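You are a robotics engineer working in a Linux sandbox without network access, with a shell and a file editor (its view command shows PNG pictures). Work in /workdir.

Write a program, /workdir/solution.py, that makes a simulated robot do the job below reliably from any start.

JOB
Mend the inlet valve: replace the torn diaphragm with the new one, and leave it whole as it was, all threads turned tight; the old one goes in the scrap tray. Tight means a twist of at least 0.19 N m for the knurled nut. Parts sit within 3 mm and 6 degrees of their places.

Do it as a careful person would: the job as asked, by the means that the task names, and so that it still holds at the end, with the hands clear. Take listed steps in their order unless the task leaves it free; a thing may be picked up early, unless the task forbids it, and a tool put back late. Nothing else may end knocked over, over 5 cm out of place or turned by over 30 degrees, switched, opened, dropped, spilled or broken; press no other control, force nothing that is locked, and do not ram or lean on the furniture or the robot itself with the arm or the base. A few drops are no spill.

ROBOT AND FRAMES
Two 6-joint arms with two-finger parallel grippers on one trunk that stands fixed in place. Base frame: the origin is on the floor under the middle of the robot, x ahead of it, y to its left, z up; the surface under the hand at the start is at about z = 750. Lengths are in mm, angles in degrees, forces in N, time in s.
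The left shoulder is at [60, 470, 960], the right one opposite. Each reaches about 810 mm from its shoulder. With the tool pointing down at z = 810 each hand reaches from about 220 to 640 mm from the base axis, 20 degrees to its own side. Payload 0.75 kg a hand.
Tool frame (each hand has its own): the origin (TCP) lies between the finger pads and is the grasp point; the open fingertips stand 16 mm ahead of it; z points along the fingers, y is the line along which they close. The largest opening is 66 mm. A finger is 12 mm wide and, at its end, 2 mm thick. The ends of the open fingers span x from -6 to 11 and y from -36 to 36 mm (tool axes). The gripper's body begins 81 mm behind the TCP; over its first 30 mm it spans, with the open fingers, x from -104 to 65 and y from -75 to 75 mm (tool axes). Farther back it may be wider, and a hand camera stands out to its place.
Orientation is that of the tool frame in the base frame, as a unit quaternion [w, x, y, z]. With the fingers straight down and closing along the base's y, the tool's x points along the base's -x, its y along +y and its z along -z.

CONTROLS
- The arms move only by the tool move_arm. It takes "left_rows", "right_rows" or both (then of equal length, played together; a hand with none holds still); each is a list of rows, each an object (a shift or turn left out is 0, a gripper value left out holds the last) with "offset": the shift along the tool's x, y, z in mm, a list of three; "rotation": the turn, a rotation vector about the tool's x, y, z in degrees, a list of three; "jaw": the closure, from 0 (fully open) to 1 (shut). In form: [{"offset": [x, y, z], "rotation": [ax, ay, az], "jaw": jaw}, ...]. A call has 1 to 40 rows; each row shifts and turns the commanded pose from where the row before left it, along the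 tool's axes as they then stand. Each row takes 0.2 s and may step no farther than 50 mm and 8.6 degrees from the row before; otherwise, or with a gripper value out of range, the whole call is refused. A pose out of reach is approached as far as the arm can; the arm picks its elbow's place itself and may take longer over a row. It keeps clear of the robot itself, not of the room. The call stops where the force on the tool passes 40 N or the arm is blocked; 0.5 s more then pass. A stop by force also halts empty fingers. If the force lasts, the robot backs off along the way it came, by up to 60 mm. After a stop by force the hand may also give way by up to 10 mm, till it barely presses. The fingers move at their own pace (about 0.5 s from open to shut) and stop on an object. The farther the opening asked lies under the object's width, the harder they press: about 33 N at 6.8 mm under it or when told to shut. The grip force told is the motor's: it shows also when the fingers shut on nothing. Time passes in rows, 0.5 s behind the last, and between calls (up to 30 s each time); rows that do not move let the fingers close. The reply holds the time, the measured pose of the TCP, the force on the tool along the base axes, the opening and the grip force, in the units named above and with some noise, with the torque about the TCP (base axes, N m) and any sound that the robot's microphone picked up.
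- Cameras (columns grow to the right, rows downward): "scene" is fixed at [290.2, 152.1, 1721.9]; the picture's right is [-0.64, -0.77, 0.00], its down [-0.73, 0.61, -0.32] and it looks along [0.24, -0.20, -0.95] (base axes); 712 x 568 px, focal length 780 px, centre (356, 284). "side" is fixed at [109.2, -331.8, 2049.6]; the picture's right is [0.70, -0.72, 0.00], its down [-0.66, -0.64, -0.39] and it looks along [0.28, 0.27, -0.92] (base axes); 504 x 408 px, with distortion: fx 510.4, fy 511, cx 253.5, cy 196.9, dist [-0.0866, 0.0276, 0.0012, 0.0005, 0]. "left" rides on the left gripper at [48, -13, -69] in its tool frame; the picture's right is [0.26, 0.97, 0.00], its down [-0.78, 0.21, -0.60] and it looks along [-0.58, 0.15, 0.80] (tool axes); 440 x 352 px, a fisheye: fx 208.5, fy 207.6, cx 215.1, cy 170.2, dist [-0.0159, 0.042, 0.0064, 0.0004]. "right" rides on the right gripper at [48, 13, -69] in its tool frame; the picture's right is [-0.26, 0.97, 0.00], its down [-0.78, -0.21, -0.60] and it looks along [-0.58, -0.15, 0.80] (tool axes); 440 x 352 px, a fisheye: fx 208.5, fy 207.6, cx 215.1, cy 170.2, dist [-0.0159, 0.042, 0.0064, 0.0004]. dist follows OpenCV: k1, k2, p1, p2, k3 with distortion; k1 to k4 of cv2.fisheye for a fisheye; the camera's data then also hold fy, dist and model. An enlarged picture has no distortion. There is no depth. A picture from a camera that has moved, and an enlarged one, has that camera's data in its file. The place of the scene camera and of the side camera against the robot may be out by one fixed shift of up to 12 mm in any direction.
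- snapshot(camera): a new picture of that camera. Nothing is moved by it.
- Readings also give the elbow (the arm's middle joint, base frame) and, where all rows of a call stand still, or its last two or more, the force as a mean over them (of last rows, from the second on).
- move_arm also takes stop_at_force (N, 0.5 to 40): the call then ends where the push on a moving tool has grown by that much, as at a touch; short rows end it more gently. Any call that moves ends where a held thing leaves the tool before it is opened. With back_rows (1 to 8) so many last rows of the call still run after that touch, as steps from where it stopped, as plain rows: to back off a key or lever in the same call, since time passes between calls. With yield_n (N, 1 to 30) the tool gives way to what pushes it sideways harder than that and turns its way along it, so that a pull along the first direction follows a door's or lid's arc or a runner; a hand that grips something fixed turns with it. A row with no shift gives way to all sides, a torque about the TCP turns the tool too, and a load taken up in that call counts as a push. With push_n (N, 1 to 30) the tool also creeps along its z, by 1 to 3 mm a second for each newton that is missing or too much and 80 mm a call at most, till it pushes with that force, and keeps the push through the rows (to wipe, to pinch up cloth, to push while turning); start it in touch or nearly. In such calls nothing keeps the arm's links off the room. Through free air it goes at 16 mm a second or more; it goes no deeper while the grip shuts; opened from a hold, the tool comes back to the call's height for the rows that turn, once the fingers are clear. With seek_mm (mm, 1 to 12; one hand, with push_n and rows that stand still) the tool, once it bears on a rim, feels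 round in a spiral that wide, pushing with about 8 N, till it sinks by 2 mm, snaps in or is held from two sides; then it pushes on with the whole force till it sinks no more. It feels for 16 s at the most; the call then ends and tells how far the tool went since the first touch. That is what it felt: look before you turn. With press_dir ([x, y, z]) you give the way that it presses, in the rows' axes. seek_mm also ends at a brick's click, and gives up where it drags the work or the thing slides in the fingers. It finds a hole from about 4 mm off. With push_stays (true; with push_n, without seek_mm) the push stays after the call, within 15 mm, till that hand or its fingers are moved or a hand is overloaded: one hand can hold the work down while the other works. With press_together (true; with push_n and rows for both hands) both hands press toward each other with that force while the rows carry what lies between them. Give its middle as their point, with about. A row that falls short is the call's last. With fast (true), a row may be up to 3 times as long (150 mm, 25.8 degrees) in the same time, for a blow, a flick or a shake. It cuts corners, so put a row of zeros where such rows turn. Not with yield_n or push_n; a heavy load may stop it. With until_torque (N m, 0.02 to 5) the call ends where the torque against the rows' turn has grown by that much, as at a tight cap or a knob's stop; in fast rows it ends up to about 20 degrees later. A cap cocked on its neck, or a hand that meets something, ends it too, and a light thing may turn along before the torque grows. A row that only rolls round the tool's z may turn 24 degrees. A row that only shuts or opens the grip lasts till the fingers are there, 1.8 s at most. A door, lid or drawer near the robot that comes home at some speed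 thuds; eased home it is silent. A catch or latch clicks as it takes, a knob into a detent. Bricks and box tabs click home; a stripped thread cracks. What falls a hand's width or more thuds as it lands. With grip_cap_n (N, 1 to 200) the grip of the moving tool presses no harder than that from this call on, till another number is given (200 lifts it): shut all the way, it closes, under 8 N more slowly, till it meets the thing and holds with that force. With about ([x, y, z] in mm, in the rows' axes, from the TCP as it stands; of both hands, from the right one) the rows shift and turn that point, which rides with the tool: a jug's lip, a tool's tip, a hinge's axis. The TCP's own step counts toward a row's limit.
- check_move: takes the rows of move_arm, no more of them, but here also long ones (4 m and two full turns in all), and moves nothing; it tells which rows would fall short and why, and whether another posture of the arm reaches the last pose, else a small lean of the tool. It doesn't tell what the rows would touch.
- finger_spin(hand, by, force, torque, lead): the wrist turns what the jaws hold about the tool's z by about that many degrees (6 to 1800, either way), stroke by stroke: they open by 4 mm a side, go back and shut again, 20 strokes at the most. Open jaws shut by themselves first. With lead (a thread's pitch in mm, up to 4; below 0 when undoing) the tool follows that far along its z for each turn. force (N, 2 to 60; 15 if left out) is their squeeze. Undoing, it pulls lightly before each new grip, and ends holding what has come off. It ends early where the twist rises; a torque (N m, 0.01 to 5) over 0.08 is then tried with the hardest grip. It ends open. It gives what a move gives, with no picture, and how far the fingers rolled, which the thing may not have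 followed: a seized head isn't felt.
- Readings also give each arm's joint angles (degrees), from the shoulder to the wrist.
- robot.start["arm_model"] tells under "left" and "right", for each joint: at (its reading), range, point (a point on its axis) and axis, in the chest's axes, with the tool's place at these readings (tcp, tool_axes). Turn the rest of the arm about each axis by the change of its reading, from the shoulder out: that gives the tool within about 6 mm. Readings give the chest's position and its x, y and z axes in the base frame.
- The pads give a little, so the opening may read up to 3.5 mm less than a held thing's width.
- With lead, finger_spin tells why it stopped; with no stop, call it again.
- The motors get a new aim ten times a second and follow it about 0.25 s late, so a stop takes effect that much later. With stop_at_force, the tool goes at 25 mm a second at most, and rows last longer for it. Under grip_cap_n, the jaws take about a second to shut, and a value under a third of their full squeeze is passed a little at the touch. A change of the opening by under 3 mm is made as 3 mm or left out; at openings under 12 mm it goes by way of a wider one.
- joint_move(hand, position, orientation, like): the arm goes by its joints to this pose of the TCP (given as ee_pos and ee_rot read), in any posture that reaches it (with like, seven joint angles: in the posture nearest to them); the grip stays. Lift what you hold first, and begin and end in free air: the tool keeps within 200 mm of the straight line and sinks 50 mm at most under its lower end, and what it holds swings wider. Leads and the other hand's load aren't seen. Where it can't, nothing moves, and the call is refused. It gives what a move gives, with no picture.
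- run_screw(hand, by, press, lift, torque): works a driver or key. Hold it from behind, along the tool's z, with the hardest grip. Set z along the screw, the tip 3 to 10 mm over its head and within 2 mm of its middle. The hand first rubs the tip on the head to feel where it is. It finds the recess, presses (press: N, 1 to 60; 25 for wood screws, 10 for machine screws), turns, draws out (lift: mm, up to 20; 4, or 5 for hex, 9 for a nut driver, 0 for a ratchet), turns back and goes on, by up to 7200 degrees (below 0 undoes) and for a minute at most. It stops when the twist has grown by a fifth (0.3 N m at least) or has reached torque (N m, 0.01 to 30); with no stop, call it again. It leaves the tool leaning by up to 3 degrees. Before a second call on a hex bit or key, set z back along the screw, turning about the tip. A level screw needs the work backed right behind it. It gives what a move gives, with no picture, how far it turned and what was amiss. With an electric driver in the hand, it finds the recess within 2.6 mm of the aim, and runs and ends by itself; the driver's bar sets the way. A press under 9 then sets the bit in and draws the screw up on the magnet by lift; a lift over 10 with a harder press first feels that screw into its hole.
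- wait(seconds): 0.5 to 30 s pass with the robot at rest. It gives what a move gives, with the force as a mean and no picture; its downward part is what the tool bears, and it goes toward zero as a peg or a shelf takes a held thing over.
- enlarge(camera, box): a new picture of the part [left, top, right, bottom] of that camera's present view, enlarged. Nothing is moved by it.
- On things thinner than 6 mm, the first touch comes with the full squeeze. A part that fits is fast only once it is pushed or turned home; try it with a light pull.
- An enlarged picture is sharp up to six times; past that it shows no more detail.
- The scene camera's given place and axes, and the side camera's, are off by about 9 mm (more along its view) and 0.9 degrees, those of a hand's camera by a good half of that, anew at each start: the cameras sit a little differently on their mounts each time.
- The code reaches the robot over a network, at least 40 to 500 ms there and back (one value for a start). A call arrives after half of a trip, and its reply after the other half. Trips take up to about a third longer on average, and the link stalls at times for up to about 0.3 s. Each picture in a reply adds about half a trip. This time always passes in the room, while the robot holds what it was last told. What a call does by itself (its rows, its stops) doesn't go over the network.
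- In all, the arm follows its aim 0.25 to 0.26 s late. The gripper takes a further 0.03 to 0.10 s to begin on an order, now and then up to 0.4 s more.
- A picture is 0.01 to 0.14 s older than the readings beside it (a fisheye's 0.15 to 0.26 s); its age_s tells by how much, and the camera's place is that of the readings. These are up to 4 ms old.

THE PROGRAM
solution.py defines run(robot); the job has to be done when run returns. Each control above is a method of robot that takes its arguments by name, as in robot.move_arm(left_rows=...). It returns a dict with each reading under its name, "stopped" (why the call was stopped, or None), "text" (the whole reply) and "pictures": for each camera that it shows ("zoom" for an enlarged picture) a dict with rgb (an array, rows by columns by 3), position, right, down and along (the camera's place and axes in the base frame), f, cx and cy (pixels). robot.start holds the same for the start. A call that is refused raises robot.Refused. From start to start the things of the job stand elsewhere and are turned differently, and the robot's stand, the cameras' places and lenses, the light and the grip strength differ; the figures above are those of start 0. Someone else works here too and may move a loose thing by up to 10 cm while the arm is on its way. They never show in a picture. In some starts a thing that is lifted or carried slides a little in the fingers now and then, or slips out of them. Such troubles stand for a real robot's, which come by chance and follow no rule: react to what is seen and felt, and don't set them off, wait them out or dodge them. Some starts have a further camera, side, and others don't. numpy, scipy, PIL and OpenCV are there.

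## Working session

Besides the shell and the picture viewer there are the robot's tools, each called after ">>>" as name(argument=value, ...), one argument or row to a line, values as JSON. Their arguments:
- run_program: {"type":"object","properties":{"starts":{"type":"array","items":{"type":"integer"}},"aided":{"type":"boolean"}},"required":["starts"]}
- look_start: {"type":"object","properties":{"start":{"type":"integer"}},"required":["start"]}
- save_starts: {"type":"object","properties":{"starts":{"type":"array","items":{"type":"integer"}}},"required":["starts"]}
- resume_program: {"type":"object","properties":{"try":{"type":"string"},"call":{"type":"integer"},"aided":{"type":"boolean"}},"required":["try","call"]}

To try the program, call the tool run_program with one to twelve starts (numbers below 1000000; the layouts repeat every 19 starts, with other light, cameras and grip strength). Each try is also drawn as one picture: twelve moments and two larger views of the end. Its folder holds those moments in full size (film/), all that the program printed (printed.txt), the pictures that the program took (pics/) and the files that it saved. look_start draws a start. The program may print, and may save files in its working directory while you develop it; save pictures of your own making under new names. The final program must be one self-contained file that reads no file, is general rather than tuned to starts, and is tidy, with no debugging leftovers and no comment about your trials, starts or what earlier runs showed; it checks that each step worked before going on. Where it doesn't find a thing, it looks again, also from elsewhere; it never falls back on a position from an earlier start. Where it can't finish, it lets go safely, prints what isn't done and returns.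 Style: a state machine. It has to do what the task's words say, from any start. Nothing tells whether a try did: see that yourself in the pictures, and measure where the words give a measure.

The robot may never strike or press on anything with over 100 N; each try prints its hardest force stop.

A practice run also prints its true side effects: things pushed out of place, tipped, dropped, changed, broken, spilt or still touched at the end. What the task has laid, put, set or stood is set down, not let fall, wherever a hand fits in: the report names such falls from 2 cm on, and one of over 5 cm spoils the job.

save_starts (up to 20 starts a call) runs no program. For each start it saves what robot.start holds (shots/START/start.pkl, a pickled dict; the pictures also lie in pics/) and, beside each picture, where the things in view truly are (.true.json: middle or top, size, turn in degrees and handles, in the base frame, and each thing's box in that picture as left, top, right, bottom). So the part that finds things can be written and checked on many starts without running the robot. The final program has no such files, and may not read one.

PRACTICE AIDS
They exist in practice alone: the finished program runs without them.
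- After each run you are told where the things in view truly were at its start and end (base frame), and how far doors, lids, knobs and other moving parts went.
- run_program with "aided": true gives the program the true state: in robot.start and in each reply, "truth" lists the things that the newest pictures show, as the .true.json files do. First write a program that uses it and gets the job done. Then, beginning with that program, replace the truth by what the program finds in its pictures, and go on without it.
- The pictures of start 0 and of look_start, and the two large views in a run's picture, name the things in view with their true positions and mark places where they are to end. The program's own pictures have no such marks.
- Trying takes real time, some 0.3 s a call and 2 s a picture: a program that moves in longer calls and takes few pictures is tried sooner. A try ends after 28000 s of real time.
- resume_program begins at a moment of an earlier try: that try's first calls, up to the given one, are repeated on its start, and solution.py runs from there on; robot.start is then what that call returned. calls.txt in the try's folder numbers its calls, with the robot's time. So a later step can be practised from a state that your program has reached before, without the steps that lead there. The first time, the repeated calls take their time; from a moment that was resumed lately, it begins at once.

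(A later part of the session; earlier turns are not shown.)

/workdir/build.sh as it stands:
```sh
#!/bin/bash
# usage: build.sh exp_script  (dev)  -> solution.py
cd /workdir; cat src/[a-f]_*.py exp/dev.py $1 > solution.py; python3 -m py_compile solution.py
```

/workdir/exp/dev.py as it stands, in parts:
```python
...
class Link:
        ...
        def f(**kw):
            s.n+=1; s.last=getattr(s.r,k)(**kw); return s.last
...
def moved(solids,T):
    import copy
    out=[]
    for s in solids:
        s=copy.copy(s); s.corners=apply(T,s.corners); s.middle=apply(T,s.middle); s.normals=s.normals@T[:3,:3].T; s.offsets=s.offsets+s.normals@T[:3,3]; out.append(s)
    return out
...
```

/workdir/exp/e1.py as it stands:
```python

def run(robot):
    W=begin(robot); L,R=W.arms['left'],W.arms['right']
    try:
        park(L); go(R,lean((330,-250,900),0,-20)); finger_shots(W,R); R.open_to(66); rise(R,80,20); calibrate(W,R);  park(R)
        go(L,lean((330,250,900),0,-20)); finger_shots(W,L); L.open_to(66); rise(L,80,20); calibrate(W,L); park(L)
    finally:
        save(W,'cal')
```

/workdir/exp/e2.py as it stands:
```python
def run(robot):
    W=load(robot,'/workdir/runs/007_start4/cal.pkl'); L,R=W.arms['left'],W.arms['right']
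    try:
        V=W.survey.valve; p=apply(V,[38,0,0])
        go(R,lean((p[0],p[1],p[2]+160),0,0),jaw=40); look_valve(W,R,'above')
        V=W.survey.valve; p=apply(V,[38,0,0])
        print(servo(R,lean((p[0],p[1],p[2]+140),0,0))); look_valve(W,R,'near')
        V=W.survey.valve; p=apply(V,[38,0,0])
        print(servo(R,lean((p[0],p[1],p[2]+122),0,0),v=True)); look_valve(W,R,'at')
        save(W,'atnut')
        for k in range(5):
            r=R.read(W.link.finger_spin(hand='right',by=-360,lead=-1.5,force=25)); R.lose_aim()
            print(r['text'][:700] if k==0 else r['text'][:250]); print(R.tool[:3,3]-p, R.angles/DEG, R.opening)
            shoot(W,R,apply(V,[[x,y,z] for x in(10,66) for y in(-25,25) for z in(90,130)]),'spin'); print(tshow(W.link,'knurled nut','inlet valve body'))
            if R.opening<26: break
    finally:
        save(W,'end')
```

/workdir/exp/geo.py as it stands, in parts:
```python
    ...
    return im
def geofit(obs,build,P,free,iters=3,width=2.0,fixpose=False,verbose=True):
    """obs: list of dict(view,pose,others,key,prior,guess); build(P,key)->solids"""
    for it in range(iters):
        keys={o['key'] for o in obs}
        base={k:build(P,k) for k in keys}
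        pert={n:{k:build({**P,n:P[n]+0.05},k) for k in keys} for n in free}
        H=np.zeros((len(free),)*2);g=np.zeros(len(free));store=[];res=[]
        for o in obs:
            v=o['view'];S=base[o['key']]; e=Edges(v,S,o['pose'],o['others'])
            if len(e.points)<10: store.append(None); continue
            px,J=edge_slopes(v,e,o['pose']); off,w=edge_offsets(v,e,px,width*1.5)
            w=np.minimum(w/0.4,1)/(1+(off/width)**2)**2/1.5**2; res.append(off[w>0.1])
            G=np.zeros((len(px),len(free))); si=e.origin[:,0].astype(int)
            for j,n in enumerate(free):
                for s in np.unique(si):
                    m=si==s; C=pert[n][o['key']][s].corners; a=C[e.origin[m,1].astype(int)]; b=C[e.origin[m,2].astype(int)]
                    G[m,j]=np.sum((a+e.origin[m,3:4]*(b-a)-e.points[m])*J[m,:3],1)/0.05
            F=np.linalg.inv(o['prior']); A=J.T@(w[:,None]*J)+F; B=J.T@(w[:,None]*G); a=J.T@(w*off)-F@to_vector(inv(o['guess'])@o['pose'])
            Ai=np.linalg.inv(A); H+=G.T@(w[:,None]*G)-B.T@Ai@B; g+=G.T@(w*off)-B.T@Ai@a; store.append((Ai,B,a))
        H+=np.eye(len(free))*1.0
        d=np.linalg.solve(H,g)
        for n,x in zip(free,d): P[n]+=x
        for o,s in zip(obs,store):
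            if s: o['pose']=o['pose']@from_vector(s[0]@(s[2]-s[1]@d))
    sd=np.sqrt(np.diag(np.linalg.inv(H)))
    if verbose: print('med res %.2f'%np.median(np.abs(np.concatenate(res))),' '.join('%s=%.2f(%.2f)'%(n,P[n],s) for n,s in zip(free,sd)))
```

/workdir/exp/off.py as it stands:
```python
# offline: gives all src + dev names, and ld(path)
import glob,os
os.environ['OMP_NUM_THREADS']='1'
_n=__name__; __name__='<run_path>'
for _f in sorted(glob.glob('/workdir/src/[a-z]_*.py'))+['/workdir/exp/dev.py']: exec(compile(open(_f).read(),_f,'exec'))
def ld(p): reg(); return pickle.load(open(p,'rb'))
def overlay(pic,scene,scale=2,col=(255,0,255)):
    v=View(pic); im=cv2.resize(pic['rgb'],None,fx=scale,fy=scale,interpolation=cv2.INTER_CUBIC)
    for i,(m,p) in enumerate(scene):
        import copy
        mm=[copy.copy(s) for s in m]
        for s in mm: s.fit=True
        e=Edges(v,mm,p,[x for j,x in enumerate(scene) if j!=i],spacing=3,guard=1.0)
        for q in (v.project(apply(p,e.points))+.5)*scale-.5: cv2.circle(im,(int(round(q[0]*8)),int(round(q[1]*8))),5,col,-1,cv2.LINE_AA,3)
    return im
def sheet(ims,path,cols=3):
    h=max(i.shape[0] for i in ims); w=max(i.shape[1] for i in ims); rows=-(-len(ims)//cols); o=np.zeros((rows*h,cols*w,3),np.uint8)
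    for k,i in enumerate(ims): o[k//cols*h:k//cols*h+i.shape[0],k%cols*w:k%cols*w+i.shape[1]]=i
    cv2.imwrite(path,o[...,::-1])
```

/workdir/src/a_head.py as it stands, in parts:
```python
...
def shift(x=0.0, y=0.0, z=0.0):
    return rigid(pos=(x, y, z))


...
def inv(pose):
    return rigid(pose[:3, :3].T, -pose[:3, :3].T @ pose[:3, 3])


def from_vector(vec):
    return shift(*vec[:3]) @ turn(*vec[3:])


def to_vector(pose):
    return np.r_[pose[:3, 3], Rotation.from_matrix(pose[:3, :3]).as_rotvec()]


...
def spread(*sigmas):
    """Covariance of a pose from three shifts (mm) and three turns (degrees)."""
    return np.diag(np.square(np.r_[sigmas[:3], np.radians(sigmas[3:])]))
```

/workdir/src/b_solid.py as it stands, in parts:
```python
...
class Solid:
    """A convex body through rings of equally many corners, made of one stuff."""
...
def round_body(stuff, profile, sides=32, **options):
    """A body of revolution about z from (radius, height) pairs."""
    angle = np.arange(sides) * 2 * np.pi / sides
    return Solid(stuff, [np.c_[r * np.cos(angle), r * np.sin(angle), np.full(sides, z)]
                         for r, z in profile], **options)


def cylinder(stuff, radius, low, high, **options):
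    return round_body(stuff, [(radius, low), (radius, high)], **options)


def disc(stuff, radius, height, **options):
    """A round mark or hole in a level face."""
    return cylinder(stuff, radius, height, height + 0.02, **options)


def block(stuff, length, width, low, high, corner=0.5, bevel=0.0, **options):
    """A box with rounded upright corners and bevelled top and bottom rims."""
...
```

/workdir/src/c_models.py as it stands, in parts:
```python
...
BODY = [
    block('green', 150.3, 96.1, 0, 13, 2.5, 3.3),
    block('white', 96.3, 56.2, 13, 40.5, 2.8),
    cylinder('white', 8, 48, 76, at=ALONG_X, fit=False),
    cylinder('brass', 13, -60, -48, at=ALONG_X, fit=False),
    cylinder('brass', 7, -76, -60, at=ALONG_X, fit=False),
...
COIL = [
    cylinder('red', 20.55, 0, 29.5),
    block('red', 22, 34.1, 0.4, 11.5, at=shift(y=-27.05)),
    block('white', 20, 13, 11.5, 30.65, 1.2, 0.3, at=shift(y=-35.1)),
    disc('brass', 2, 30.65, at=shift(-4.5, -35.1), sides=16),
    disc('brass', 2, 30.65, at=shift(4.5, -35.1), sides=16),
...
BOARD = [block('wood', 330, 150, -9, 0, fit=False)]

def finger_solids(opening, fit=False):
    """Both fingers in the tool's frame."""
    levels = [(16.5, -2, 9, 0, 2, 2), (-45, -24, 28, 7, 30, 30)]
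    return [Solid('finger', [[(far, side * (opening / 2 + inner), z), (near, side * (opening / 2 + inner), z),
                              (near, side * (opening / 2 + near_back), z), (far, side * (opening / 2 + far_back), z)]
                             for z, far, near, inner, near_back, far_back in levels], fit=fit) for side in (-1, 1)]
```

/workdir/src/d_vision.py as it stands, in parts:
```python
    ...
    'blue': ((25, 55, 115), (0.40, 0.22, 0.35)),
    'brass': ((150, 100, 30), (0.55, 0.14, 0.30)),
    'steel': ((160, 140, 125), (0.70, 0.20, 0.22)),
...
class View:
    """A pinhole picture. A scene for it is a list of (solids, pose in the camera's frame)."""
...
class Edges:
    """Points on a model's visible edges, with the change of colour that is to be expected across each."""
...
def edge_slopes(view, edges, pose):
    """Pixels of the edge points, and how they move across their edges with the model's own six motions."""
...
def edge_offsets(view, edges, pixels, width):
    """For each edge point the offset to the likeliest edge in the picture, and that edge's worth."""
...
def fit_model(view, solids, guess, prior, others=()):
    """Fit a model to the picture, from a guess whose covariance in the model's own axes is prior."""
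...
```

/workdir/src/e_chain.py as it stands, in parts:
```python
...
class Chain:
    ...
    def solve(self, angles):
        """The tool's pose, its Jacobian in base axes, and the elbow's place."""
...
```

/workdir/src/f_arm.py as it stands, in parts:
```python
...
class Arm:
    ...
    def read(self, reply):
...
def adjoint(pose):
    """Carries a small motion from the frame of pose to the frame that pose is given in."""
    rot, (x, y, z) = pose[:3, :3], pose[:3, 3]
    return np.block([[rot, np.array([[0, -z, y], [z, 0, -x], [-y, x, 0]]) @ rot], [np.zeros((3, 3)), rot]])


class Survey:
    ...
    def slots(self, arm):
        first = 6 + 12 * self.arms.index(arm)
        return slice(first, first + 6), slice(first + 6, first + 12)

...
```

>>> run_program(
  starts=[5,7,10,15,16],
  aided=true,
)

```text
start 5: the program crashed; ended at 14 s after 13 calls; force stops 0; side effects: none; picture: runs/015_start5/film.png
truly, at the start (base frame, mm): inlet valve body middle [448.0, -82.0, 816.0], turned -87.0 degrees; new diaphragm middle [418.0, -215.0, 770.0], turned -129.0 degrees; valve bonnet middle [448.0, -82.0, 832.0], turned -87.0 degrees; spacer ring middle [448.0, -82.0, 819.0], turned -87.0 degrees; solenoid coil middle [437.0, -83.0, 839.0], turned -87.0 degrees; yoke plate middle [448.0, -82.0, 857.0], turned -87.0 degrees; coil plug middle [413.0, -84.0, 842.0], turned -87.0 degrees; knurled nut middle [446.0, -45.0, 869.0], turned -87.0 degrees; knurled nut middle [450.0, -120.0, 869.0], turned -87.0 degrees; inlet scrap top [435.0, 162.0, 763.0], turned -97.0 degrees; scrap tray middle [435.0, 162.0, 770.0], turned -97.0 degrees; inlet valve parts board middle [470.0, -58.0, 754.0], turned -97.0 degrees; inlet valve leaflet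 middle [754.0, -98.0, 883.0], turned -93.0 degrees
truly, at the end (base frame, mm): inlet valve body middle [448.0, -82.0, 816.0], turned -87.0 degrees; new diaphragm middle [418.0, -215.0, 770.0], turned -129.0 degrees; valve bonnet middle [448.0, -82.0, 832.0], turned -87.0 degrees; spacer ring middle [448.0, -82.0, 819.0], turned -87.0 degrees; solenoid coil middle [437.0, -83.0, 839.0], turned -87.0 degrees; yoke plate middle [448.0, -82.0, 857.0], turned -87.0 degrees; coil plug middle [413.0, -84.0, 842.0], turned -87.0 degrees; knurled nut middle [446.0, -45.0, 869.0], turned -87.0 degrees; knurled nut middle [450.0, -120.0, 869.0], turned -87.0 degrees; inlet scrap top [435.0, 162.0, 763.0], turned -97.0 degrees; inlet valve parts board middle [470.0, -58.0, 754.0], turned -97.0 degrees; scrap tray middle [435.0, 162.0, 770.0], turned -97.0 degrees; teal napkin middle [619.0, -506.0, 769.0], its own corners [[691.0, -514.0, 752.0], [665.0, -587.0, 751.0], [624.0, -536.0, 799.0], [642.0, -422.0, 751.0]], 26% lying open; green shorts middle [702.0, 478.0, 781.0], its own corners (two of the hem, then the upper outer ends) [[743.0, 525.0, 751.0], [636.0, 505.0, 751.0], [624.0, 494.0, 784.0], [699.0, 584.0, 752.0]], the middle of its top edge [622.0, 444.0, 807.0], 22% lying open; inlet valve leaflet middle [754.0, -98.0, 883.0], turned -93.0 degrees
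saved cal call 13
Traceback (most recent call last):
  File "solution.py", line 848, in run
    park(L); go(R,lean((330,-250,900),0,-20)); finger_shots(W,R); R.open_to(66); rise(R,80,20); calibrate(W,R);  park(R)
                                                                                 ~~~~^^^^^^^^^
  File "solution.py", line 817, in rise
    T=shift(z=dz)@arm.tool; return arm.play(arm.line(arm.lead(arm.angles_for(T)),pace),**o)
                                   ~~~~~~~~^^^^^^^^^^^^^^^^^^^^^^^^^^^^^^^^^^^^^^^^^^^^^^^^
  File "solution.py", line 746, in _logged
    q0,a0=self.angles,self.aim; r=_play(self,aims,jaw,**o); LOG.append((self.side,q0,a0,self.angles,self.aim,self.force,self.moment,len(aims),self.aim_known,self.reply['t']))
                                  ~~~~~^^^^^^^^^^^^^^^^^^^
  File "solution.py", line 526, in play
    raise Trouble(f'a pose is beyond the {self.side} arm\'s joints')
<run_path>.Trouble: a pose is beyond the right arm's joints

start 7: the program crashed; ended at 13 s after 13 calls; force stops 0; side effects: none; picture: runs/015_start7/film.png
truly, at the start (base frame, mm): inlet valve body middle [457.0, 55.0, 816.0], turned -91.0 degrees; new diaphragm middle [411.0, -187.0, 770.0], turned 10.0 degrees; valve bonnet middle [457.0, 55.0, 832.0], turned -91.0 degrees; spacer ring middle [457.0, 55.0, 819.0], turned -91.0 degrees; solenoid coil middle [446.0, 56.0, 839.0], turned -91.0 degrees; yoke plate middle [457.0, 55.0, 857.0], turned -91.0 degrees; coil plug middle [422.0, 56.0, 842.0], turned -91.0 degrees; knurled nut middle [458.0, 93.0, 869.0], turned -91.0 degrees; knurled nut middle [457.0, 17.0, 869.0], turned -91.0 degrees; inlet scrap top [423.0, 244.0, 763.0], turned -93.0 degrees; scrap tray middle [423.0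, 244.0, 770.0], turned -93.0 degrees; inlet valve parts board middle [470.0, 25.0, 754.0], turned -93.0 degrees
truly, at the end (base frame, mm): inlet valve body middle [457.0, 55.0, 816.0], turned -91.0 degrees; new diaphragm middle [411.0, -187.0, 770.0], turned 10.0 degrees; valve bonnet middle [457.0, 55.0, 832.0], turned -91.0 degrees; solenoid coil middle [446.0, 56.0, 839.0], turned -91.0 degrees; yoke plate middle [457.0, 55.0, 857.0], turned -91.0 degrees; coil plug middle [422.0, 56.0, 842.0], turned -91.0 degrees; knurled nut middle [458.0, 93.0, 869.0], turned -91.0 degrees; knurled nut middle [457.0, 17.0, 869.0], turned -91.0 degrees; inlet scrap top [423.0, 244.0, 763.0], turned -93.0 degrees; scrap tray middle [423.0, 244.0, 770.0], turned -93.0 degrees; inlet valve parts board middle [470.0, 25.0, 754.0], turned -93.0 degrees; teal napkin middle [620.0, -455.0, 769.0], its own corners [[691.0, -463.0, 752.0], [665.0, -537.0, 751.0], [624.0, -486.0, 799.0], [642.0, -372.0, 751.0]], 26% lying open; green shorts middle [702.0, 529.0, 781.0], its own corners (two of the hem, then the upper outer ends) [[742.0, 575.0, 751.0], [636.0, 556.0, 751.0], [624.0, 544.0, 784.0], [699.0, 634.0, 752.0]], the middle of its top edge [622.0, 494.0, 807.0], 22% lying open
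saved cal call 13
Traceback (most recent call last):
  File "solution.py", line 848, in run
    park(L); go(R,lean((330,-250,900),0,-20)); finger_shots(W,R); R.open_to(66); rise(R,80,20); calibrate(W,R);  park(R)
                                                                                 ~~~~^^^^^^^^^
  File "solution.py", line 817, in rise
    T=shift(z=dz)@arm.tool; return arm.play(arm.line(arm.lead(arm.angles_for(T)),pace),**o)
                                   ~~~~~~~~^^^^^^^^^^^^^^^^^^^^^^^^^^^^^^^^^^^^^^^^^^^^^^^^
  File "solution.py", line 746, in _logged
    q0,a0=self.angles,self.aim; r=_play(self,aims,jaw,**o); LOG.append((self.side,q0,a0,self.angles,self.aim,self.force,self.moment,len(aims),self.aim_known,self.reply['t']))
                                  ~~~~~^^^^^^^^^^^^^^^^^^^
  File "solution.py", line 526, in play
    raise Trouble(f'a pose is beyond the {self.side} arm\'s joints')
<run_path>.Trouble: a pose is beyond the right arm's joints

start 10: the program crashed; ended at 14 s after 13 calls; force stops 0; side effects: none; picture: runs/015_start10/film.png
truly, at the start (base frame, mm): inlet valve body middle [438.0, -17.0, 816.0], turned -96.0 degrees; new diaphragm middle [453.0, -206.0, 770.0], turned 138.0 degrees; valve bonnet middle [438.0, -17.0, 832.0], turned -96.0 degrees; spacer ring middle [438.0, -17.0, 819.0], turned -96.0 degrees; solenoid coil middle [427.0, -16.0, 839.0], turned -96.0 degrees; yoke plate middle [438.0, -17.0, 857.0], turned -96.0 degrees; coil plug middle [404.0, -13.0, 842.0], turned -96.0 degrees; knurled nut middle [442.0, 21.0, 869.0], turned -96.0 degrees; knurled nut middle [434.0, -55.0, 869.0], turned -96.0 degrees; inlet scrap top [417.0, 146.0, 763.0], turned -92.0 degrees; scrap tray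 middle [417.0, 146.0, 770.0], turned -92.0 degrees; inlet valve parts board middle [471.0, -71.0, 754.0], turned -92.0 degrees
truly, at the end (base frame, mm): inlet valve body middle [438.0, -17.0, 816.0], turned -96.0 degrees; new diaphragm middle [453.0, -206.0, 770.0], turned 138.0 degrees; valve bonnet middle [438.0, -17.0, 832.0], turned -96.0 degrees; solenoid coil middle [427.0, -16.0, 839.0], turned -96.0 degrees; yoke plate middle [438.0, -17.0, 857.0], turned -96.0 degrees; coil plug middle [404.0, -13.0, 842.0], turned -96.0 degrees; knurled nut middle [442.0, 21.0, 869.0], turned -96.0 degrees; knurled nut middle [434.0, -55.0, 869.0], turned -96.0 degrees; inlet scrap top [417.0, 146.0, 763.0], turned -92.0 degrees; inlet valve parts board middle [471.0, -71.0, 754.0], turned -92.0 degrees; scrap tray middle [417.0, 146.0, 770.0], turned -92.0 degrees; teal napkin middle [620.0, -505.0, 769.0], its own corners [[691.0, -513.0, 752.0], [665.0, -587.0, 751.0], [624.0, -536.0, 799.0], [642.0, -422.0, 751.0]], 26% lying open; green shorts middle [702.0, 479.0, 781.0], its own corners (two of the hem, then the upper outer ends) [[742.0, 525.0, 751.0], [636.0, 506.0, 751.0], [624.0, 494.0, 784.0], [699.0, 584.0, 752.0]], the middle of its top edge [622.0, 444.0, 807.0], 22% lying open
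saved cal call 13
Traceback (most recent call last):
  File "solution.py", line 848, in run
    park(L); go(R,lean((330,-250,900),0,-20)); finger_shots(W,R); R.open_to(66); rise(R,80,20); calibrate(W,R);  park(R)
                                                                                 ~~~~^^^^^^^^^
  File "solution.py", line 817, in rise
    T=shift(z=dz)@arm.tool; return arm.play(arm.line(arm.lead(arm.angles_for(T)),pace),**o)
                                   ~~~~~~~~^^^^^^^^^^^^^^^^^^^^^^^^^^^^^^^^^^^^^^^^^^^^^^^^
  File "solution.py", line 746, in _logged
    q0,a0=self.angles,self.aim; r=_play(self,aims,jaw,**o); LOG.append((self.side,q0,a0,self.angles,self.aim,self.force,self.moment,len(aims),self.aim_known,self.reply['t']))
                                  ~~~~~^^^^^^^^^^^^^^^^^^^
  File "solution.py", line 526, in play
    raise Trouble(f'a pose is beyond the {self.side} arm\'s joints')
<run_path>.Trouble: a pose is beyond the right arm's joints

start 15: the program crashed; ended at 14 s after 13 calls; force stops 0; side effects: none; picture: runs/015_start15/film.png
truly, at the start (base frame, mm): inlet valve body middle [437.0, -82.0, 816.0], turned -88.0 degrees; new diaphragm middle [425.0, -198.0, 770.0], turned -97.0 degrees; valve bonnet middle [437.0, -82.0, 832.0], turned -88.0 degrees; spacer ring middle [437.0, -82.0, 819.0], turned -88.0 degrees; solenoid coil middle [426.0, -83.0, 839.0], turned -88.0 degrees; yoke plate middle [437.0, -82.0, 857.0], turned -88.0 degrees; coil plug middle [402.0, -83.0, 842.0], turned -88.0 degrees; knurled nut middle [436.0, -44.0, 869.0], turned -88.0 degrees; knurled nut middle [438.0, -120.0, 869.0], turned -88.0 degrees; inlet scrap top [412.0, 194.0, 763.0], turned -92.0 degrees; inlet valve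 parts board middle [466.0, -23.0, 754.0], turned -92.0 degrees; scrap tray middle [412.0, 194.0, 770.0], turned -92.0 degrees
truly, at the end (base frame, mm): inlet valve body middle [437.0, -82.0, 816.0], turned -88.0 degrees; new diaphragm middle [425.0, -198.0, 770.0], turned -97.0 degrees; valve bonnet middle [437.0, -82.0, 832.0], turned -88.0 degrees; solenoid coil middle [426.0, -83.0, 839.0], turned -88.0 degrees; yoke plate middle [437.0, -82.0, 857.0], turned -88.0 degrees; coil plug middle [402.0, -83.0, 842.0], turned -88.0 degrees; knurled nut middle [436.0, -44.0, 869.0], turned -88.0 degrees; knurled nut middle [438.0, -120.0, 869.0], turned -88.0 degrees; inlet scrap top [412.0, 194.0, 763.0], turned -92.0 degrees; inlet valve parts board middle [466.0, -23.0, 754.0], turned -92.0 degrees; scrap tray middle [412.0, 194.0, 770.0], turned -92.0 degrees; teal napkin middle [619.0, -506.0, 769.0], its own corners [[691.0, -514.0, 752.0], [665.0, -587.0, 751.0], [624.0, -536.0, 799.0], [642.0, -422.0, 751.0]], 26% lying open; green shorts middle [702.0, 478.0, 781.0], its own corners (two of the hem, then the upper outer ends) [[743.0, 525.0, 751.0], [636.0, 505.0, 751.0], [624.0, 494.0, 784.0], [699.0, 584.0, 752.0]], the middle of its top edge [622.0, 444.0, 807.0], 22% lying open
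saved cal call 13
Traceback (most recent call last):
  File "solution.py", line 848, in run
    park(L); go(R,lean((330,-250,900),0,-20)); finger_shots(W,R); R.open_to(66); rise(R,80,20); calibrate(W,R);  park(R)
                                                                                 ~~~~^^^^^^^^^
  File "solution.py", line 817, in rise
    T=shift(z=dz)@arm.tool; return arm.play(arm.line(arm.lead(arm.angles_for(T)),pace),**o)
                                   ~~~~~~~~^^^^^^^^^^^^^^^^^^^^^^^^^^^^^^^^^^^^^^^^^^^^^^^^
  File "solution.py", line 746, in _logged
    q0,a0=self.angles,self.aim; r=_play(self,aims,jaw,**o); LOG.append((self.side,q0,a0,self.angles,self.aim,self.force,self.moment,len(aims),self.aim_known,self.reply['t']))
                                  ~~~~~^^^^^^^^^^^^^^^^^^^
  File "solution.py", line 526, in play
    raise Trouble(f'a pose is beyond the {self.side} arm\'s joints')
<run_path>.Trouble: a pose is beyond the right arm's joints

start 16: the program crashed; ended at 17 s after 13 calls; force stops 0; side effects: none; picture: runs/015_start16/film.png
truly, at the start (base frame, mm): inlet valve body middle [445.0, -32.0, 816.0], turned -76.0 degrees; new diaphragm middle [411.0, 134.0, 770.0], turned 66.0 degrees; valve bonnet middle [445.0, -32.0, 832.0], turned -76.0 degrees; solenoid coil middle [433.0, -35.0, 839.0], turned -76.0 degrees; yoke plate middle [445.0, -32.0, 857.0], turned -76.0 degrees; coil plug middle [411.0, -40.0, 842.0], turned -76.0 degrees; knurled nut middle [435.0, 5.0, 869.0], turned -76.0 degrees; knurled nut middle [454.0, -69.0, 869.0], turned -76.0 degrees; inlet scrap top [408.0, 238.0, 763.0], turned -89.0 degrees; scrap tray middle [408.0, 238.0, 770.0], turned -89.0 degrees; inlet valve parts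 board middle [471.0, 24.0, 754.0], turned -89.0 degrees; inlet valve leaflet middle [750.0, 69.0, 883.0], turned -103.0 degrees
truly, at the end (base frame, mm): inlet valve body middle [445.0, -32.0, 816.0], turned -76.0 degrees; new diaphragm middle [411.0, 134.0, 770.0], turned 66.0 degrees; valve bonnet middle [445.0, -32.0, 832.0], turned -76.0 degrees; solenoid coil middle [433.0, -35.0, 839.0], turned -76.0 degrees; yoke plate middle [445.0, -32.0, 857.0], turned -76.0 degrees; coil plug middle [411.0, -40.0, 842.0], turned -76.0 degrees; knurled nut middle [435.0, 5.0, 869.0], turned -76.0 degrees; knurled nut middle [454.0, -69.0, 869.0], turned -76.0 degrees; inlet scrap top [408.0, 238.0, 763.0], turned -89.0 degrees; scrap tray middle [408.0, 238.0, 770.0], turned -89.0 degrees; inlet valve parts board middle [471.0, 24.0, 754.0], turned -89.0 degrees; teal napkin middle [620.0, -455.0, 769.0], its own corners [[691.0, -463.0, 752.0], [665.0, -537.0, 751.0], [624.0, -486.0, 799.0], [642.0, -372.0, 751.0]], 26% lying open; green shorts middle [702.0, 529.0, 781.0], its own corners (two of the hem, then the upper outer ends) [[742.0, 575.0, 751.0], [636.0, 556.0, 751.0], [624.0, 544.0, 784.0], [699.0, 634.0, 752.0]], the middle of its top edge [622.0, 494.0, 807.0], 22% lying open
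saved cal call 13
Traceback (most recent call last):
  File "solution.py", line 848, in run
    park(L); go(R,lean((330,-250,900),0,-20)); finger_shots(W,R); R.open_to(66); rise(R,80,20); calibrate(W,R);  park(R)
                                                                                 ~~~~^^^^^^^^^
  File "solution.py", line 817, in rise
    T=shift(z=dz)@arm.tool; return arm.play(arm.line(arm.lead(arm.angles_for(T)),pace),**o)
                                   ~~~~~~~~^^^^^^^^^^^^^^^^^^^^^^^^^^^^^^^^^^^^^^^^^^^^^^^^
  File "solution.py", line 746, in _logged
    q0,a0=self.angles,self.aim; r=_play(self,aims,jaw,**o); LOG.append((self.side,q0,a0,self.angles,self.aim,self.force,self.moment,len(aims),self.aim_known,self.reply['t']))
                                  ~~~~~^^^^^^^^^^^^^^^^^^^
  File "solution.py", line 526, in play
    raise Trouble(f'a pose is beyond the {self.side} arm\'s joints')
<run_path>.Trouble: a pose is beyond the right arm's joints
```

```bash
cd /workdir && cat > exp/tail.py <<'E'

_run=run
def run(robot):
    import traceback
    try: _run(robot)
    except Exception as e:
        tb=traceback.extract_tb(e.__traceback__); print('CRASH',repr(e)[:200],' < '.join('%s:%d'%(f.name,f.lineno) for f in tb[::-1]))
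E
sed -i 's#exp/dev.py $1#exp/dev.py $1 exp/tail.py#' build.sh; sed -i 's/,0,-20))/,0,-20*DEG))/g' exp/e1.py; ./build.sh exp/e1.py
```

```text
(no output)
```

>>> run_program(
  starts=[7,10,16],
  aided=true,
)

```text
start 7: the program ran to its end; ended at 101 s after 63 calls; force stops 0; side effects: none; picture: runs/016_start7/film.png
truly, at the start (base frame, mm): inlet valve body middle [457.0, 55.0, 816.0], turned -91.0 degrees; new diaphragm middle [411.0, -187.0, 770.0], turned 10.0 degrees; valve bonnet middle [457.0, 55.0, 832.0], turned -91.0 degrees; spacer ring middle [457.0, 55.0, 819.0], turned -91.0 degrees; solenoid coil middle [446.0, 56.0, 839.0], turned -91.0 degrees; yoke plate middle [457.0, 55.0, 857.0], turned -91.0 degrees; coil plug middle [422.0, 56.0, 842.0], turned -91.0 degrees; knurled nut middle [458.0, 93.0, 869.0], turned -91.0 degrees; knurled nut middle [457.0, 17.0, 869.0], turned -91.0 degrees; inlet scrap top [423.0, 244.0, 763.0], turned -93.0 degrees; scrap tray middle [423.0, 244.0, 770.0], turned -93.0 degrees; inlet valve parts board middle [470.0, 25.0, 754.0], turned -93.0 degrees
truly, at the end (base frame, mm): inlet valve body middle [457.0, 55.0, 816.0], turned -91.0 degrees; new diaphragm middle [411.0, -187.0, 770.0], turned 10.0 degrees; valve bonnet middle [457.0, 55.0, 832.0], turned -91.0 degrees; spacer ring middle [457.0, 55.0, 819.0], turned -91.0 degrees; solenoid coil middle [446.0, 56.0, 839.0], turned -91.0 degrees; yoke plate middle [457.0, 55.0, 857.0], turned -91.0 degrees; coil plug middle [422.0, 56.0, 842.0], turned -91.0 degrees; knurled nut middle [458.0, 93.0, 869.0], turned -91.0 degrees; knurled nut middle [457.0, 17.0, 869.0], turned -91.0 degrees; inlet scrap top [423.0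, 244.0, 763.0], turned -93.0 degrees; scrap tray middle [423.0, 244.0, 770.0], turned -93.0 degrees; teal napkin middle [620.0, -455.0, 769.0], its own corners [[691.0, -463.0, 752.0], [665.0, -537.0, 751.0], [624.0, -486.0, 799.0], [642.0, -372.0, 751.0]], 26% lying open; green shorts middle [702.0, 529.0, 781.0], its own corners (two of the hem, then the upper outer ends) [[742.0, 575.0, 751.0], [636.0, 556.0, 751.0], [624.0, 544.0, 784.0], [699.0, 634.0, 752.0]], the middle of its top edge [622.0, 494.0, 807.0], 22% lying open
offsets [ 0.97  1.11 -1.01 -3.77  0.82  0.97] mount [ 47.58  19.67 -74.93] sag [ 0.03 -1.6  -0.19 -0.01 -0.1  -0.02] [0.12 0.72 0.18 0.18 0.1  0.26]
offsets [ 0.99  0.52 -0.14 -2.75  0.54  1.57] mount [ 51.67  -9.53 -76.67] sag [-0.02 -1.47  0.    0.03 -0.11 -0.04] [0.1  0.75 0.32 0.18 0.22 0.16]
saved cal call 63

start 10: the program ran to its end; ended at 101 s after 63 calls; force stops 0; side effects: none; picture: runs/016_start10/film.png
truly, at the start (base frame, mm): inlet valve body middle [438.0, -17.0, 816.0], turned -96.0 degrees; new diaphragm middle [453.0, -206.0, 770.0], turned 138.0 degrees; valve bonnet middle [438.0, -17.0, 832.0], turned -96.0 degrees; spacer ring middle [438.0, -17.0, 819.0], turned -96.0 degrees; solenoid coil middle [427.0, -16.0, 839.0], turned -96.0 degrees; yoke plate middle [438.0, -17.0, 857.0], turned -96.0 degrees; coil plug middle [404.0, -13.0, 842.0], turned -96.0 degrees; knurled nut middle [442.0, 21.0, 869.0], turned -96.0 degrees; knurled nut middle [434.0, -55.0, 869.0], turned -96.0 degrees; inlet scrap top [417.0, 146.0, 763.0], turned -92.0 degrees; scrap tray middle [417.0, 146.0, 770.0], turned -92.0 degrees; inlet valve parts board middle [471.0, -71.0, 754.0], turned -92.0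 degrees
truly, at the end (base frame, mm): inlet valve body middle [438.0, -17.0, 816.0], turned -96.0 degrees; new diaphragm middle [453.0, -206.0, 770.0], turned 138.0 degrees; valve bonnet middle [438.0, -17.0, 832.0], turned -96.0 degrees; spacer ring middle [438.0, -17.0, 819.0], turned -96.0 degrees; solenoid coil middle [427.0, -16.0, 839.0], turned -96.0 degrees; yoke plate middle [438.0, -17.0, 857.0], turned -96.0 degrees; coil plug middle [404.0, -13.0, 842.0], turned -96.0 degrees; knurled nut middle [442.0, 21.0, 869.0], turned -96.0 degrees; knurled nut middle [434.0, -55.0, 869.0], turned -96.0 degrees; inlet scrap top [417.0, 146.0, 763.0], turned -92.0 degrees; teal napkin middle [620.0, -505.0, 769.0], its own corners [[691.0, -513.0, 752.0], [665.0, -587.0, 751.0], [624.0, -536.0, 799.0], [642.0, -422.0, 751.0]], 26% lying open; scrap tray middle [417.0, 146.0, 770.0], turned -92.0 degrees; green shorts middle [702.0, 479.0, 781.0], its own corners (two of the hem, then the upper outer ends) [[742.0, 525.0, 751.0], [636.0, 506.0, 751.0], [624.0, 494.0, 784.0], [699.0, 584.0, 752.0]], the middle of its top edge [622.0, 444.0, 807.0], 22% lying open
offsets [-0.36  0.09  0.07  1.1   0.2  -0.34] mount [ 48.34  12.12 -70.41] sag [ 0.01 -1.38 -0.27  0.01 -0.15 -0.02] [0.15 0.68 0.24 0.21 0.11 0.17]
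offsets [ 0.25 -0.08  0.5  -0.54 -0.43 -0.37] mount [ 50.74 -12.98 -76.83] sag [-0.01 -0.93 -1.41  0.01  0.17 -0.04] [0.18 0.75 0.28 0.24 0.26 0.2 ]
saved cal call 63

start 16: the program ran to its end; ended at 119 s after 63 calls; force stops 0; side effects: none; picture: runs/016_start16/film.png
truly, at the start (base frame, mm): inlet valve body middle [445.0, -32.0, 816.0], turned -76.0 degrees; new diaphragm middle [411.0, 134.0, 770.0], turned 66.0 degrees; valve bonnet middle [445.0, -32.0, 832.0], turned -76.0 degrees; solenoid coil middle [433.0, -35.0, 839.0], turned -76.0 degrees; yoke plate middle [445.0, -32.0, 857.0], turned -76.0 degrees; coil plug middle [411.0, -40.0, 842.0], turned -76.0 degrees; knurled nut middle [435.0, 5.0, 869.0], turned -76.0 degrees; knurled nut middle [454.0, -69.0, 869.0], turned -76.0 degrees; inlet scrap top [408.0, 238.0, 763.0], turned -89.0 degrees; scrap tray middle [408.0, 238.0, 770.0], turned -89.0 degrees; inlet valve parts board middle [471.0, 24.0, 754.0], turned -89.0 degrees; inlet valve leaflet middle [750.0, 69.0, 883.0], turned -103.0 degrees
truly, at the end (base frame, mm): inlet valve body middle [445.0, -32.0, 816.0], turned -76.0 degrees; new diaphragm middle [411.0, 134.0, 770.0], turned 66.0 degrees; valve bonnet middle [445.0, -32.0, 832.0], turned -76.0 degrees; spacer ring middle [445.0, -32.0, 819.0], turned -76.0 degrees; solenoid coil middle [433.0, -35.0, 839.0], turned -76.0 degrees; yoke plate middle [445.0, -32.0, 857.0], turned -76.0 degrees; coil plug middle [411.0, -40.0, 842.0], turned -76.0 degrees; knurled nut middle [435.0, 5.0, 869.0], turned -76.0 degrees; knurled nut middle [454.0, -69.0, 869.0], turned -76.0 degrees; inlet scrap top [408.0, 238.0, 763.0], turned -89.0 degrees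; scrap tray middle [408.0, 238.0, 770.0], turned -89.0 degrees; teal napkin middle [620.0, -455.0, 769.0], its own corners [[691.0, -463.0, 752.0], [665.0, -537.0, 751.0], [624.0, -486.0, 799.0], [642.0, -372.0, 751.0]], 26% lying open; green shorts middle [702.0, 529.0, 781.0], its own corners (two of the hem, then the upper outer ends) [[742.0, 575.0, 751.0], [636.0, 556.0, 751.0], [624.0, 544.0, 784.0], [699.0, 634.0, 752.0]], the middle of its top edge [622.0, 494.0, 807.0], 22% lying open
offsets [ 0.74  0.28 -0.12 -2.8   0.63  1.94] mount [ 43.51  13.27 -67.31] sag [-0.03 -1.47 -0.22  0.12  0.02 -0.06] [0.16 0.78 0.2  0.17 0.11 0.19]
offsets [-0.26  0.14 -0.01  0.72  0.81 -1.16] mount [ 49.79  -7.89 -66.48] sag [-0.01 -1.53 -0.21  0.06 -0.27 -0.02] [0.14 0.63 0.18 0.2  0.1  0.17]
saved cal call 63
```

```bash
cd /workdir && cat > exp/ff.py <<'E'
exec(open('/workdir/exp/off.py').read())
from scipy.optimize import least_squares
def fing(P,op,top=-12.):
    out=[]
    for side in(-1,1):
        lv=[]
        for z in(16.,top):
            k=(16-z)/60; far,near,inn,nb,fb=[P[a]+k*P[a+'s'] for a in('far','near','inn','nb','fb')]
            lv.append([(far,side*(op/2+inn),z),(near,side*(op/2+inn+k*P['tw']),z),(near,side*(op/2+nb),z),(far,side*(op/2+fb),z)])
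        out.append(Solid('finger',lv))
    return out
P=dict(far=-2,fars=-22,near=9,nears=19,inn=0,inns=7,nb=2,nbs=20,fb=1,fbs=20,tw=0)
G=[]
for r in('007_start4','016_start7','016_start10','016_start16'):
    W=ld(f'runs/{r}/cal.pkl')
    for h,a in W.arms.items():
        sl=W.survey.slots(a)[1]
        G.append(dict(name=r+h,m0=a.mount.copy(),m=a.mount.copy(),C=W.survey.cover[sl,sl]+spread(.3,.3,.3,.1,.1,.1),shots=[(View(s['rgb']),s['opening'],s['rgb']) for s in W.shots if s['tag']=='finger' and s['side']==h]))
        print(r,h,a.mount[:3,3],np.sqrt(np.diag(G[-1]['C']))/U)
for g in G:
    v,op,_=g['shots'][1]; f=fit_model(v,fing(P,op),inv(g['m']),spread(2,2,2,.3,.3,.3),[(fing(P,op,-60),inv(g['m'])@shift(z=-.1))][:0]); g['m']=inv(f.pose)
free=['far','fars','near','nears','inn','inns','fb','fbs','nb','nbs']
for it,width in enumerate((10,8,6,5,4,3,2,2,1.5,1.5,1.5,1.5)):
    n=len(free)+6*len(G); H=np.eye(n)*0; b=np.zeros(n); H[:len(free),:len(free)]=np.eye(len(free))*.05; res=[]
    for gi,g in enumerate(G):
        sl=slice(len(free)+6*gi,len(free)+6*gi+6)
        for v,op,_ in g['shots']:
            S=fing(P,op); pose=inv(g['m']); e=Edges(v,S,pose,[])
            px,J=edge_slopes(v,e,pose); off,w=edge_offsets(v,e,px,width*1.5); w=np.minimum(w/.4,1)/(1+(off/width)**2)**2/2**2*(e.points[:,2]>-11); res.append(off[w>.02])
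            A=np.zeros((len(px),n)); A[:,sl]=-J@adjoint(g['m']); si=e.origin[:,0].astype(int)
            for j,k in enumerate(free):
                Q=fing({**P,k:P[k]+.05},op)
                for s in(0,1):
                    m=si==s; C=Q[s].corners; a=C[e.origin[m,1].astype(int)]; c=C[e.origin[m,2].astype(int)]
                    A[m,j]=np.sum((a+e.origin[m,3:4]*(c-a)-e.points[m])*J[m,:3],1)/.05
            H+=A.T@(w[:,None]*A); b+=A.T@(w*off)
        F=np.linalg.inv(g['C']); H[sl,sl]+=F; b[sl]-=F@to_vector(inv(g['m0'])@g['m'])
    d=np.linalg.solve(H,b)
    for j,k in enumerate(free): P[k]+=d[j]
    for gi,g in enumerate(G): g['m']=g['m']@from_vector(d[len(free)+6*gi:][:6])
print('res',np.median(np.abs(np.concatenate(res))),{k:round(float(x),2) for k,x in P.items()},np.sqrt(np.diag(np.linalg.inv(H)))[:len(free)])
for g in G: print(g['name'],g['m'][:3,3],'tcp shift',to_vector(g['m0']@inv(g['m']))/U)
ims=[overlay(G[i]['shots'][j][2],[(fing(P,G[i]['shots'][j][1],-45),inv(G[i]['m']))],1) for i,j in((2,0),(2,3),(3,1),(6,2),(7,0),(5,2))]
sheet(ims,'/tmp/o.png')
E
python3 exp/ff.py
```

```text
007_start4 left [ 48.41 -15.19 -72.07] [0.62 0.64 0.59 0.13 0.31 0.4 ]
007_start4 right [ 47.62  11.55 -69.97] [0.56 0.52 0.52 0.11 0.31 0.4 ]
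016_start7 left [ 51.67  -9.53 -76.67] [0.55 0.47 0.51 0.11 0.3  0.4 ]
016_start7 right [ 47.54  19.81 -75.05] [0.54 0.47 0.48 0.11 0.3  0.4 ]
016_start10 left [ 50.74 -12.98 -76.83] [0.55 0.48 0.5  0.11 0.31 0.4 ]
016_start10 right [ 48.31  12.   -70.8 ] [0.53 0.47 0.49 0.11 0.31 0.4 ]
016_start16 left [ 49.79  -7.89 -66.48] [0.53 0.49 0.48 0.11 0.3  0.41]
016_start16 right [ 43.5   13.3  -67.32] [0.51 0.47 0.5  0.11 0.31 0.41]
res 0.19937396794557571 {'far': -2.05, 'fars': -20.68, 'near': 7.97, 'nears': 10.14, 'inn': -0.01, 'inns': 5.69, 'nb': 1.47, 'nbs': 31.53, 'fb': 1.0, 'fbs': 20.0, 'tw': 0.0} [0.16 0.43 0.15 0.58 0.03 0.13 4.47 4.47 0.11 1.85]
007_start4left [ 48.73 -16.3  -69.7 ] tcp shift [-0.37  1.2  -2.43 -0.02 -0.06 -0.08]
007_start4right [ 48.    11.5  -69.56] tcp shift [-0.44  0.11 -0.44 -0.01 -0.04 -0.06]
016_start7left [ 51.77  -9.33 -75.45] tcp shift [-0.12 -0.13 -1.26  0.02 -0.03 -0.1 ]
016_start7right [ 47.67  20.23 -72.07] tcp shift [-0.25 -0.57 -3.09  0.19 -0.06 -0.11]
016_start10left [ 50.82 -13.34 -75.34] tcp shift [-0.28 -0.11 -1.54 -0.03 -0.06  0.57]
016_start10right [ 48.2   11.99 -69.03] tcp shift [ 0.03  0.22 -1.79  0.01 -0.03 -0.26]
016_start16left [ 49.57  -7.9  -66.69] tcp shift [ 0.24 -0.01  0.23 -0.    0.02  0.03]
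016_start16right [ 43.43  13.62 -67.81] tcp shift [ 0.07 -0.28  0.5   0.04  0.02 -0.12]
```

View /tmp/o.png

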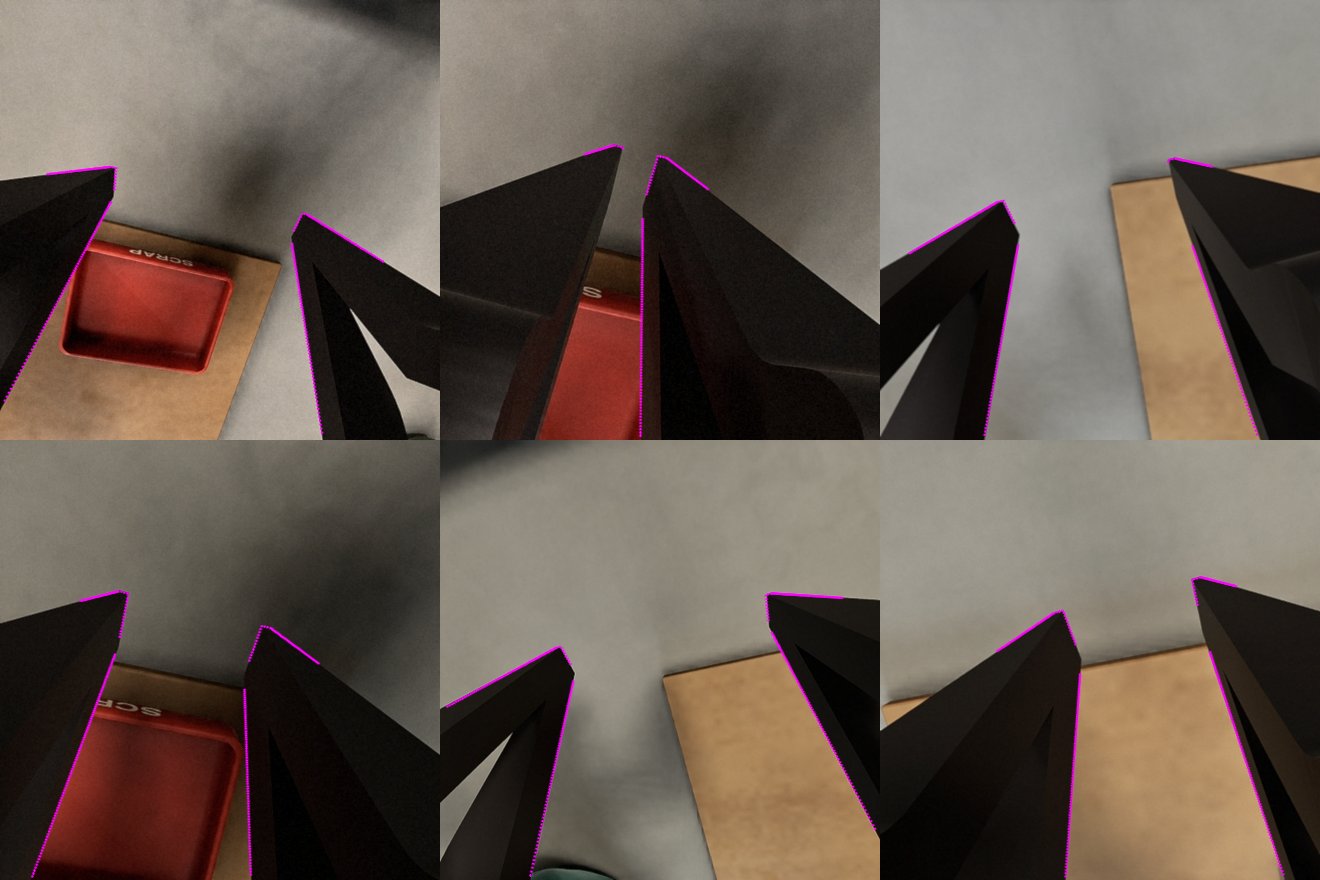

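```bash
cd /workdir && python3 - <<'E'
p='src/c_models.py'; s=open(p).read()
a=s.index('def finger_solids')
s=s[:a]+'''def finger_solids(opening, fit=False):
    """Both fingers in the tool's frame. Each level: z, the far and the near x, and the faces' offsets."""
    levels = [(16.4, -2.05, 7.95, 0, 1.0, 1.5), (-43.6, -22.7, 18.1, 5.7, 21, 33)]
    return [Solid('finger', [[(far, side * (opening / 2 + inner), z), (near, side * (opening / 2 + inner), z),
                              (near, side * (opening / 2 + near_back), z), (far, side * (opening / 2 + far_back), z)]
                             for z, far, near, inner, far_back, near_back in levels], fit=fit) for side in (-1, 1)]
'''
open(p,'w').write(s)
p='src/d_vision.py'; s=open(p).read()
s=s.replace("    'brass':","    'brown': ((95, 62, 40), (0.35, 0.10, 0.14)),\n    'copper': ((170, 85, 40), (0.55, 0.18, 0.25)),\n    'brass':")
open(p,'w').write(s)
g=open('exp/geo.py').read()
open('exp/off.py','a').write(g[g.index('def geofit'):])
E
cat > exp/g4.py <<'E'
exec(open('/workdir/exp/off.py').read())
W=ld('runs/014_start4/end.pkl'); W3=ld('runs/013_start4/end.pkl')
P=dict(bl=96.3,bw=56.2,bh=41.5,rr=21.,rin=19.6,rz=40.,boss=9.,bz=52.,pr=6.,sr=6.,sz=83.,s0=70.,st=3.,stz=114.,stc=2.,stcz=113.,hr=4.5,ring=19.,ringz=65.,tr=10.,tz=104.,tc=8.,tcz=102.,bonz=49.,bore=11.4,yh=5.,yc=11.45)
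def build(P,key):
    S=[block('green',150.3,96.1,0,13,2.5,3.3),block('white',P['bl'],P['bw'],33,P['bh'],2.8),block('white',96,56,13,33,2.8,fit=False)]+BODY[2:5]
    S+=[round_body('steel',[(P['st'],42),(P['st'],P['stcz']),(P['stc'],P['stz'])],at=shift(x),sides=16,creases=True) for x in(-38,38)]
    if key=='plunger':
        S+=[disc('brown',P['rin'],P['bh']-.01),cylinder('brown',P['boss'],41.6,P['bz'],fit=True),cylinder('steel',P['pr'],P['bz'],P['s0']),cylinder('copper',P['sr'],P['s0'],P['sz'])]
    else:
        S+=[block('black',96.1,50.1,42,P['bonz'],4.2),cylinder('brass',P['ring'],56,P['ringz']),round_body('black',[(P['tr'],49),(P['tr'],P['tcz']),(P['tc'],P['tz'])])]
    if key in('coil','yoke'): S+=moved(COIL,shift(z=65))
    if key=='coil': S+=[disc('black',P['bore'],94.5)]
    if key=='yoke': S+=[block('steel',99.9,30,94.5,102.3,5,.3),disc('black',P['yc'],102.3)]+[disc('black',P['yh'],102.3,at=shift(x)) for x in(-38,38)]
    return S
obs=[]
for s in W.shots+W3.shots:
    if s['tag'] in('plunger','bonnet','coil','yoke'):
        p=inv(s['cam'])@s['valve']; obs.append(dict(view=View(s['rgb']),pic=s['rgb'],pose=p,guess=p,prior=spread(.7,.7,.7,.3,.3,.3),key=s['tag'],zoom='pose' not in s,others=[(finger_solids(s['opening']+-1),inv(s['mount'])),(BOARD,p)]))
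free=list(P)
geofit(obs,build,P,free,iters=3,width=4,verbose=False); geofit(obs,build,P,free,iters=4,width=2)
z=[o for o in obs if o['zoom']]
sheet([overlay(o['pic'],[(build(P,o['key']),o['pose'])],1) for o in [z[i] for i in(1,3,4,6,8,11)]],'/tmp/o.png')
E
python3 exp/g4.py
```

```text
med res 0.32 bl=96.48(0.07) bw=56.61(0.06) bh=40.76(0.09) rr=21.00(1.00) rin=19.55(0.02) rz=40.00(1.00) boss=9.37(0.34) bz=51.74(0.19) pr=5.99(0.06) sr=5.83(0.04) sz=82.44(0.15) s0=70.87(0.15) st=2.98(0.01) stz=114.11(0.53) stc=1.90(0.49) stcz=112.73(0.18) hr=4.50(1.00) ring=18.95(0.08) ringz=63.45(0.33) tr=10.21(0.10) tz=102.78(0.52) tc=8.96(0.40) tcz=100.77(0.29) bonz=49.41(0.10) bore=10.22(0.18) yh=4.64(0.06) yc=11.52(0.04)
```

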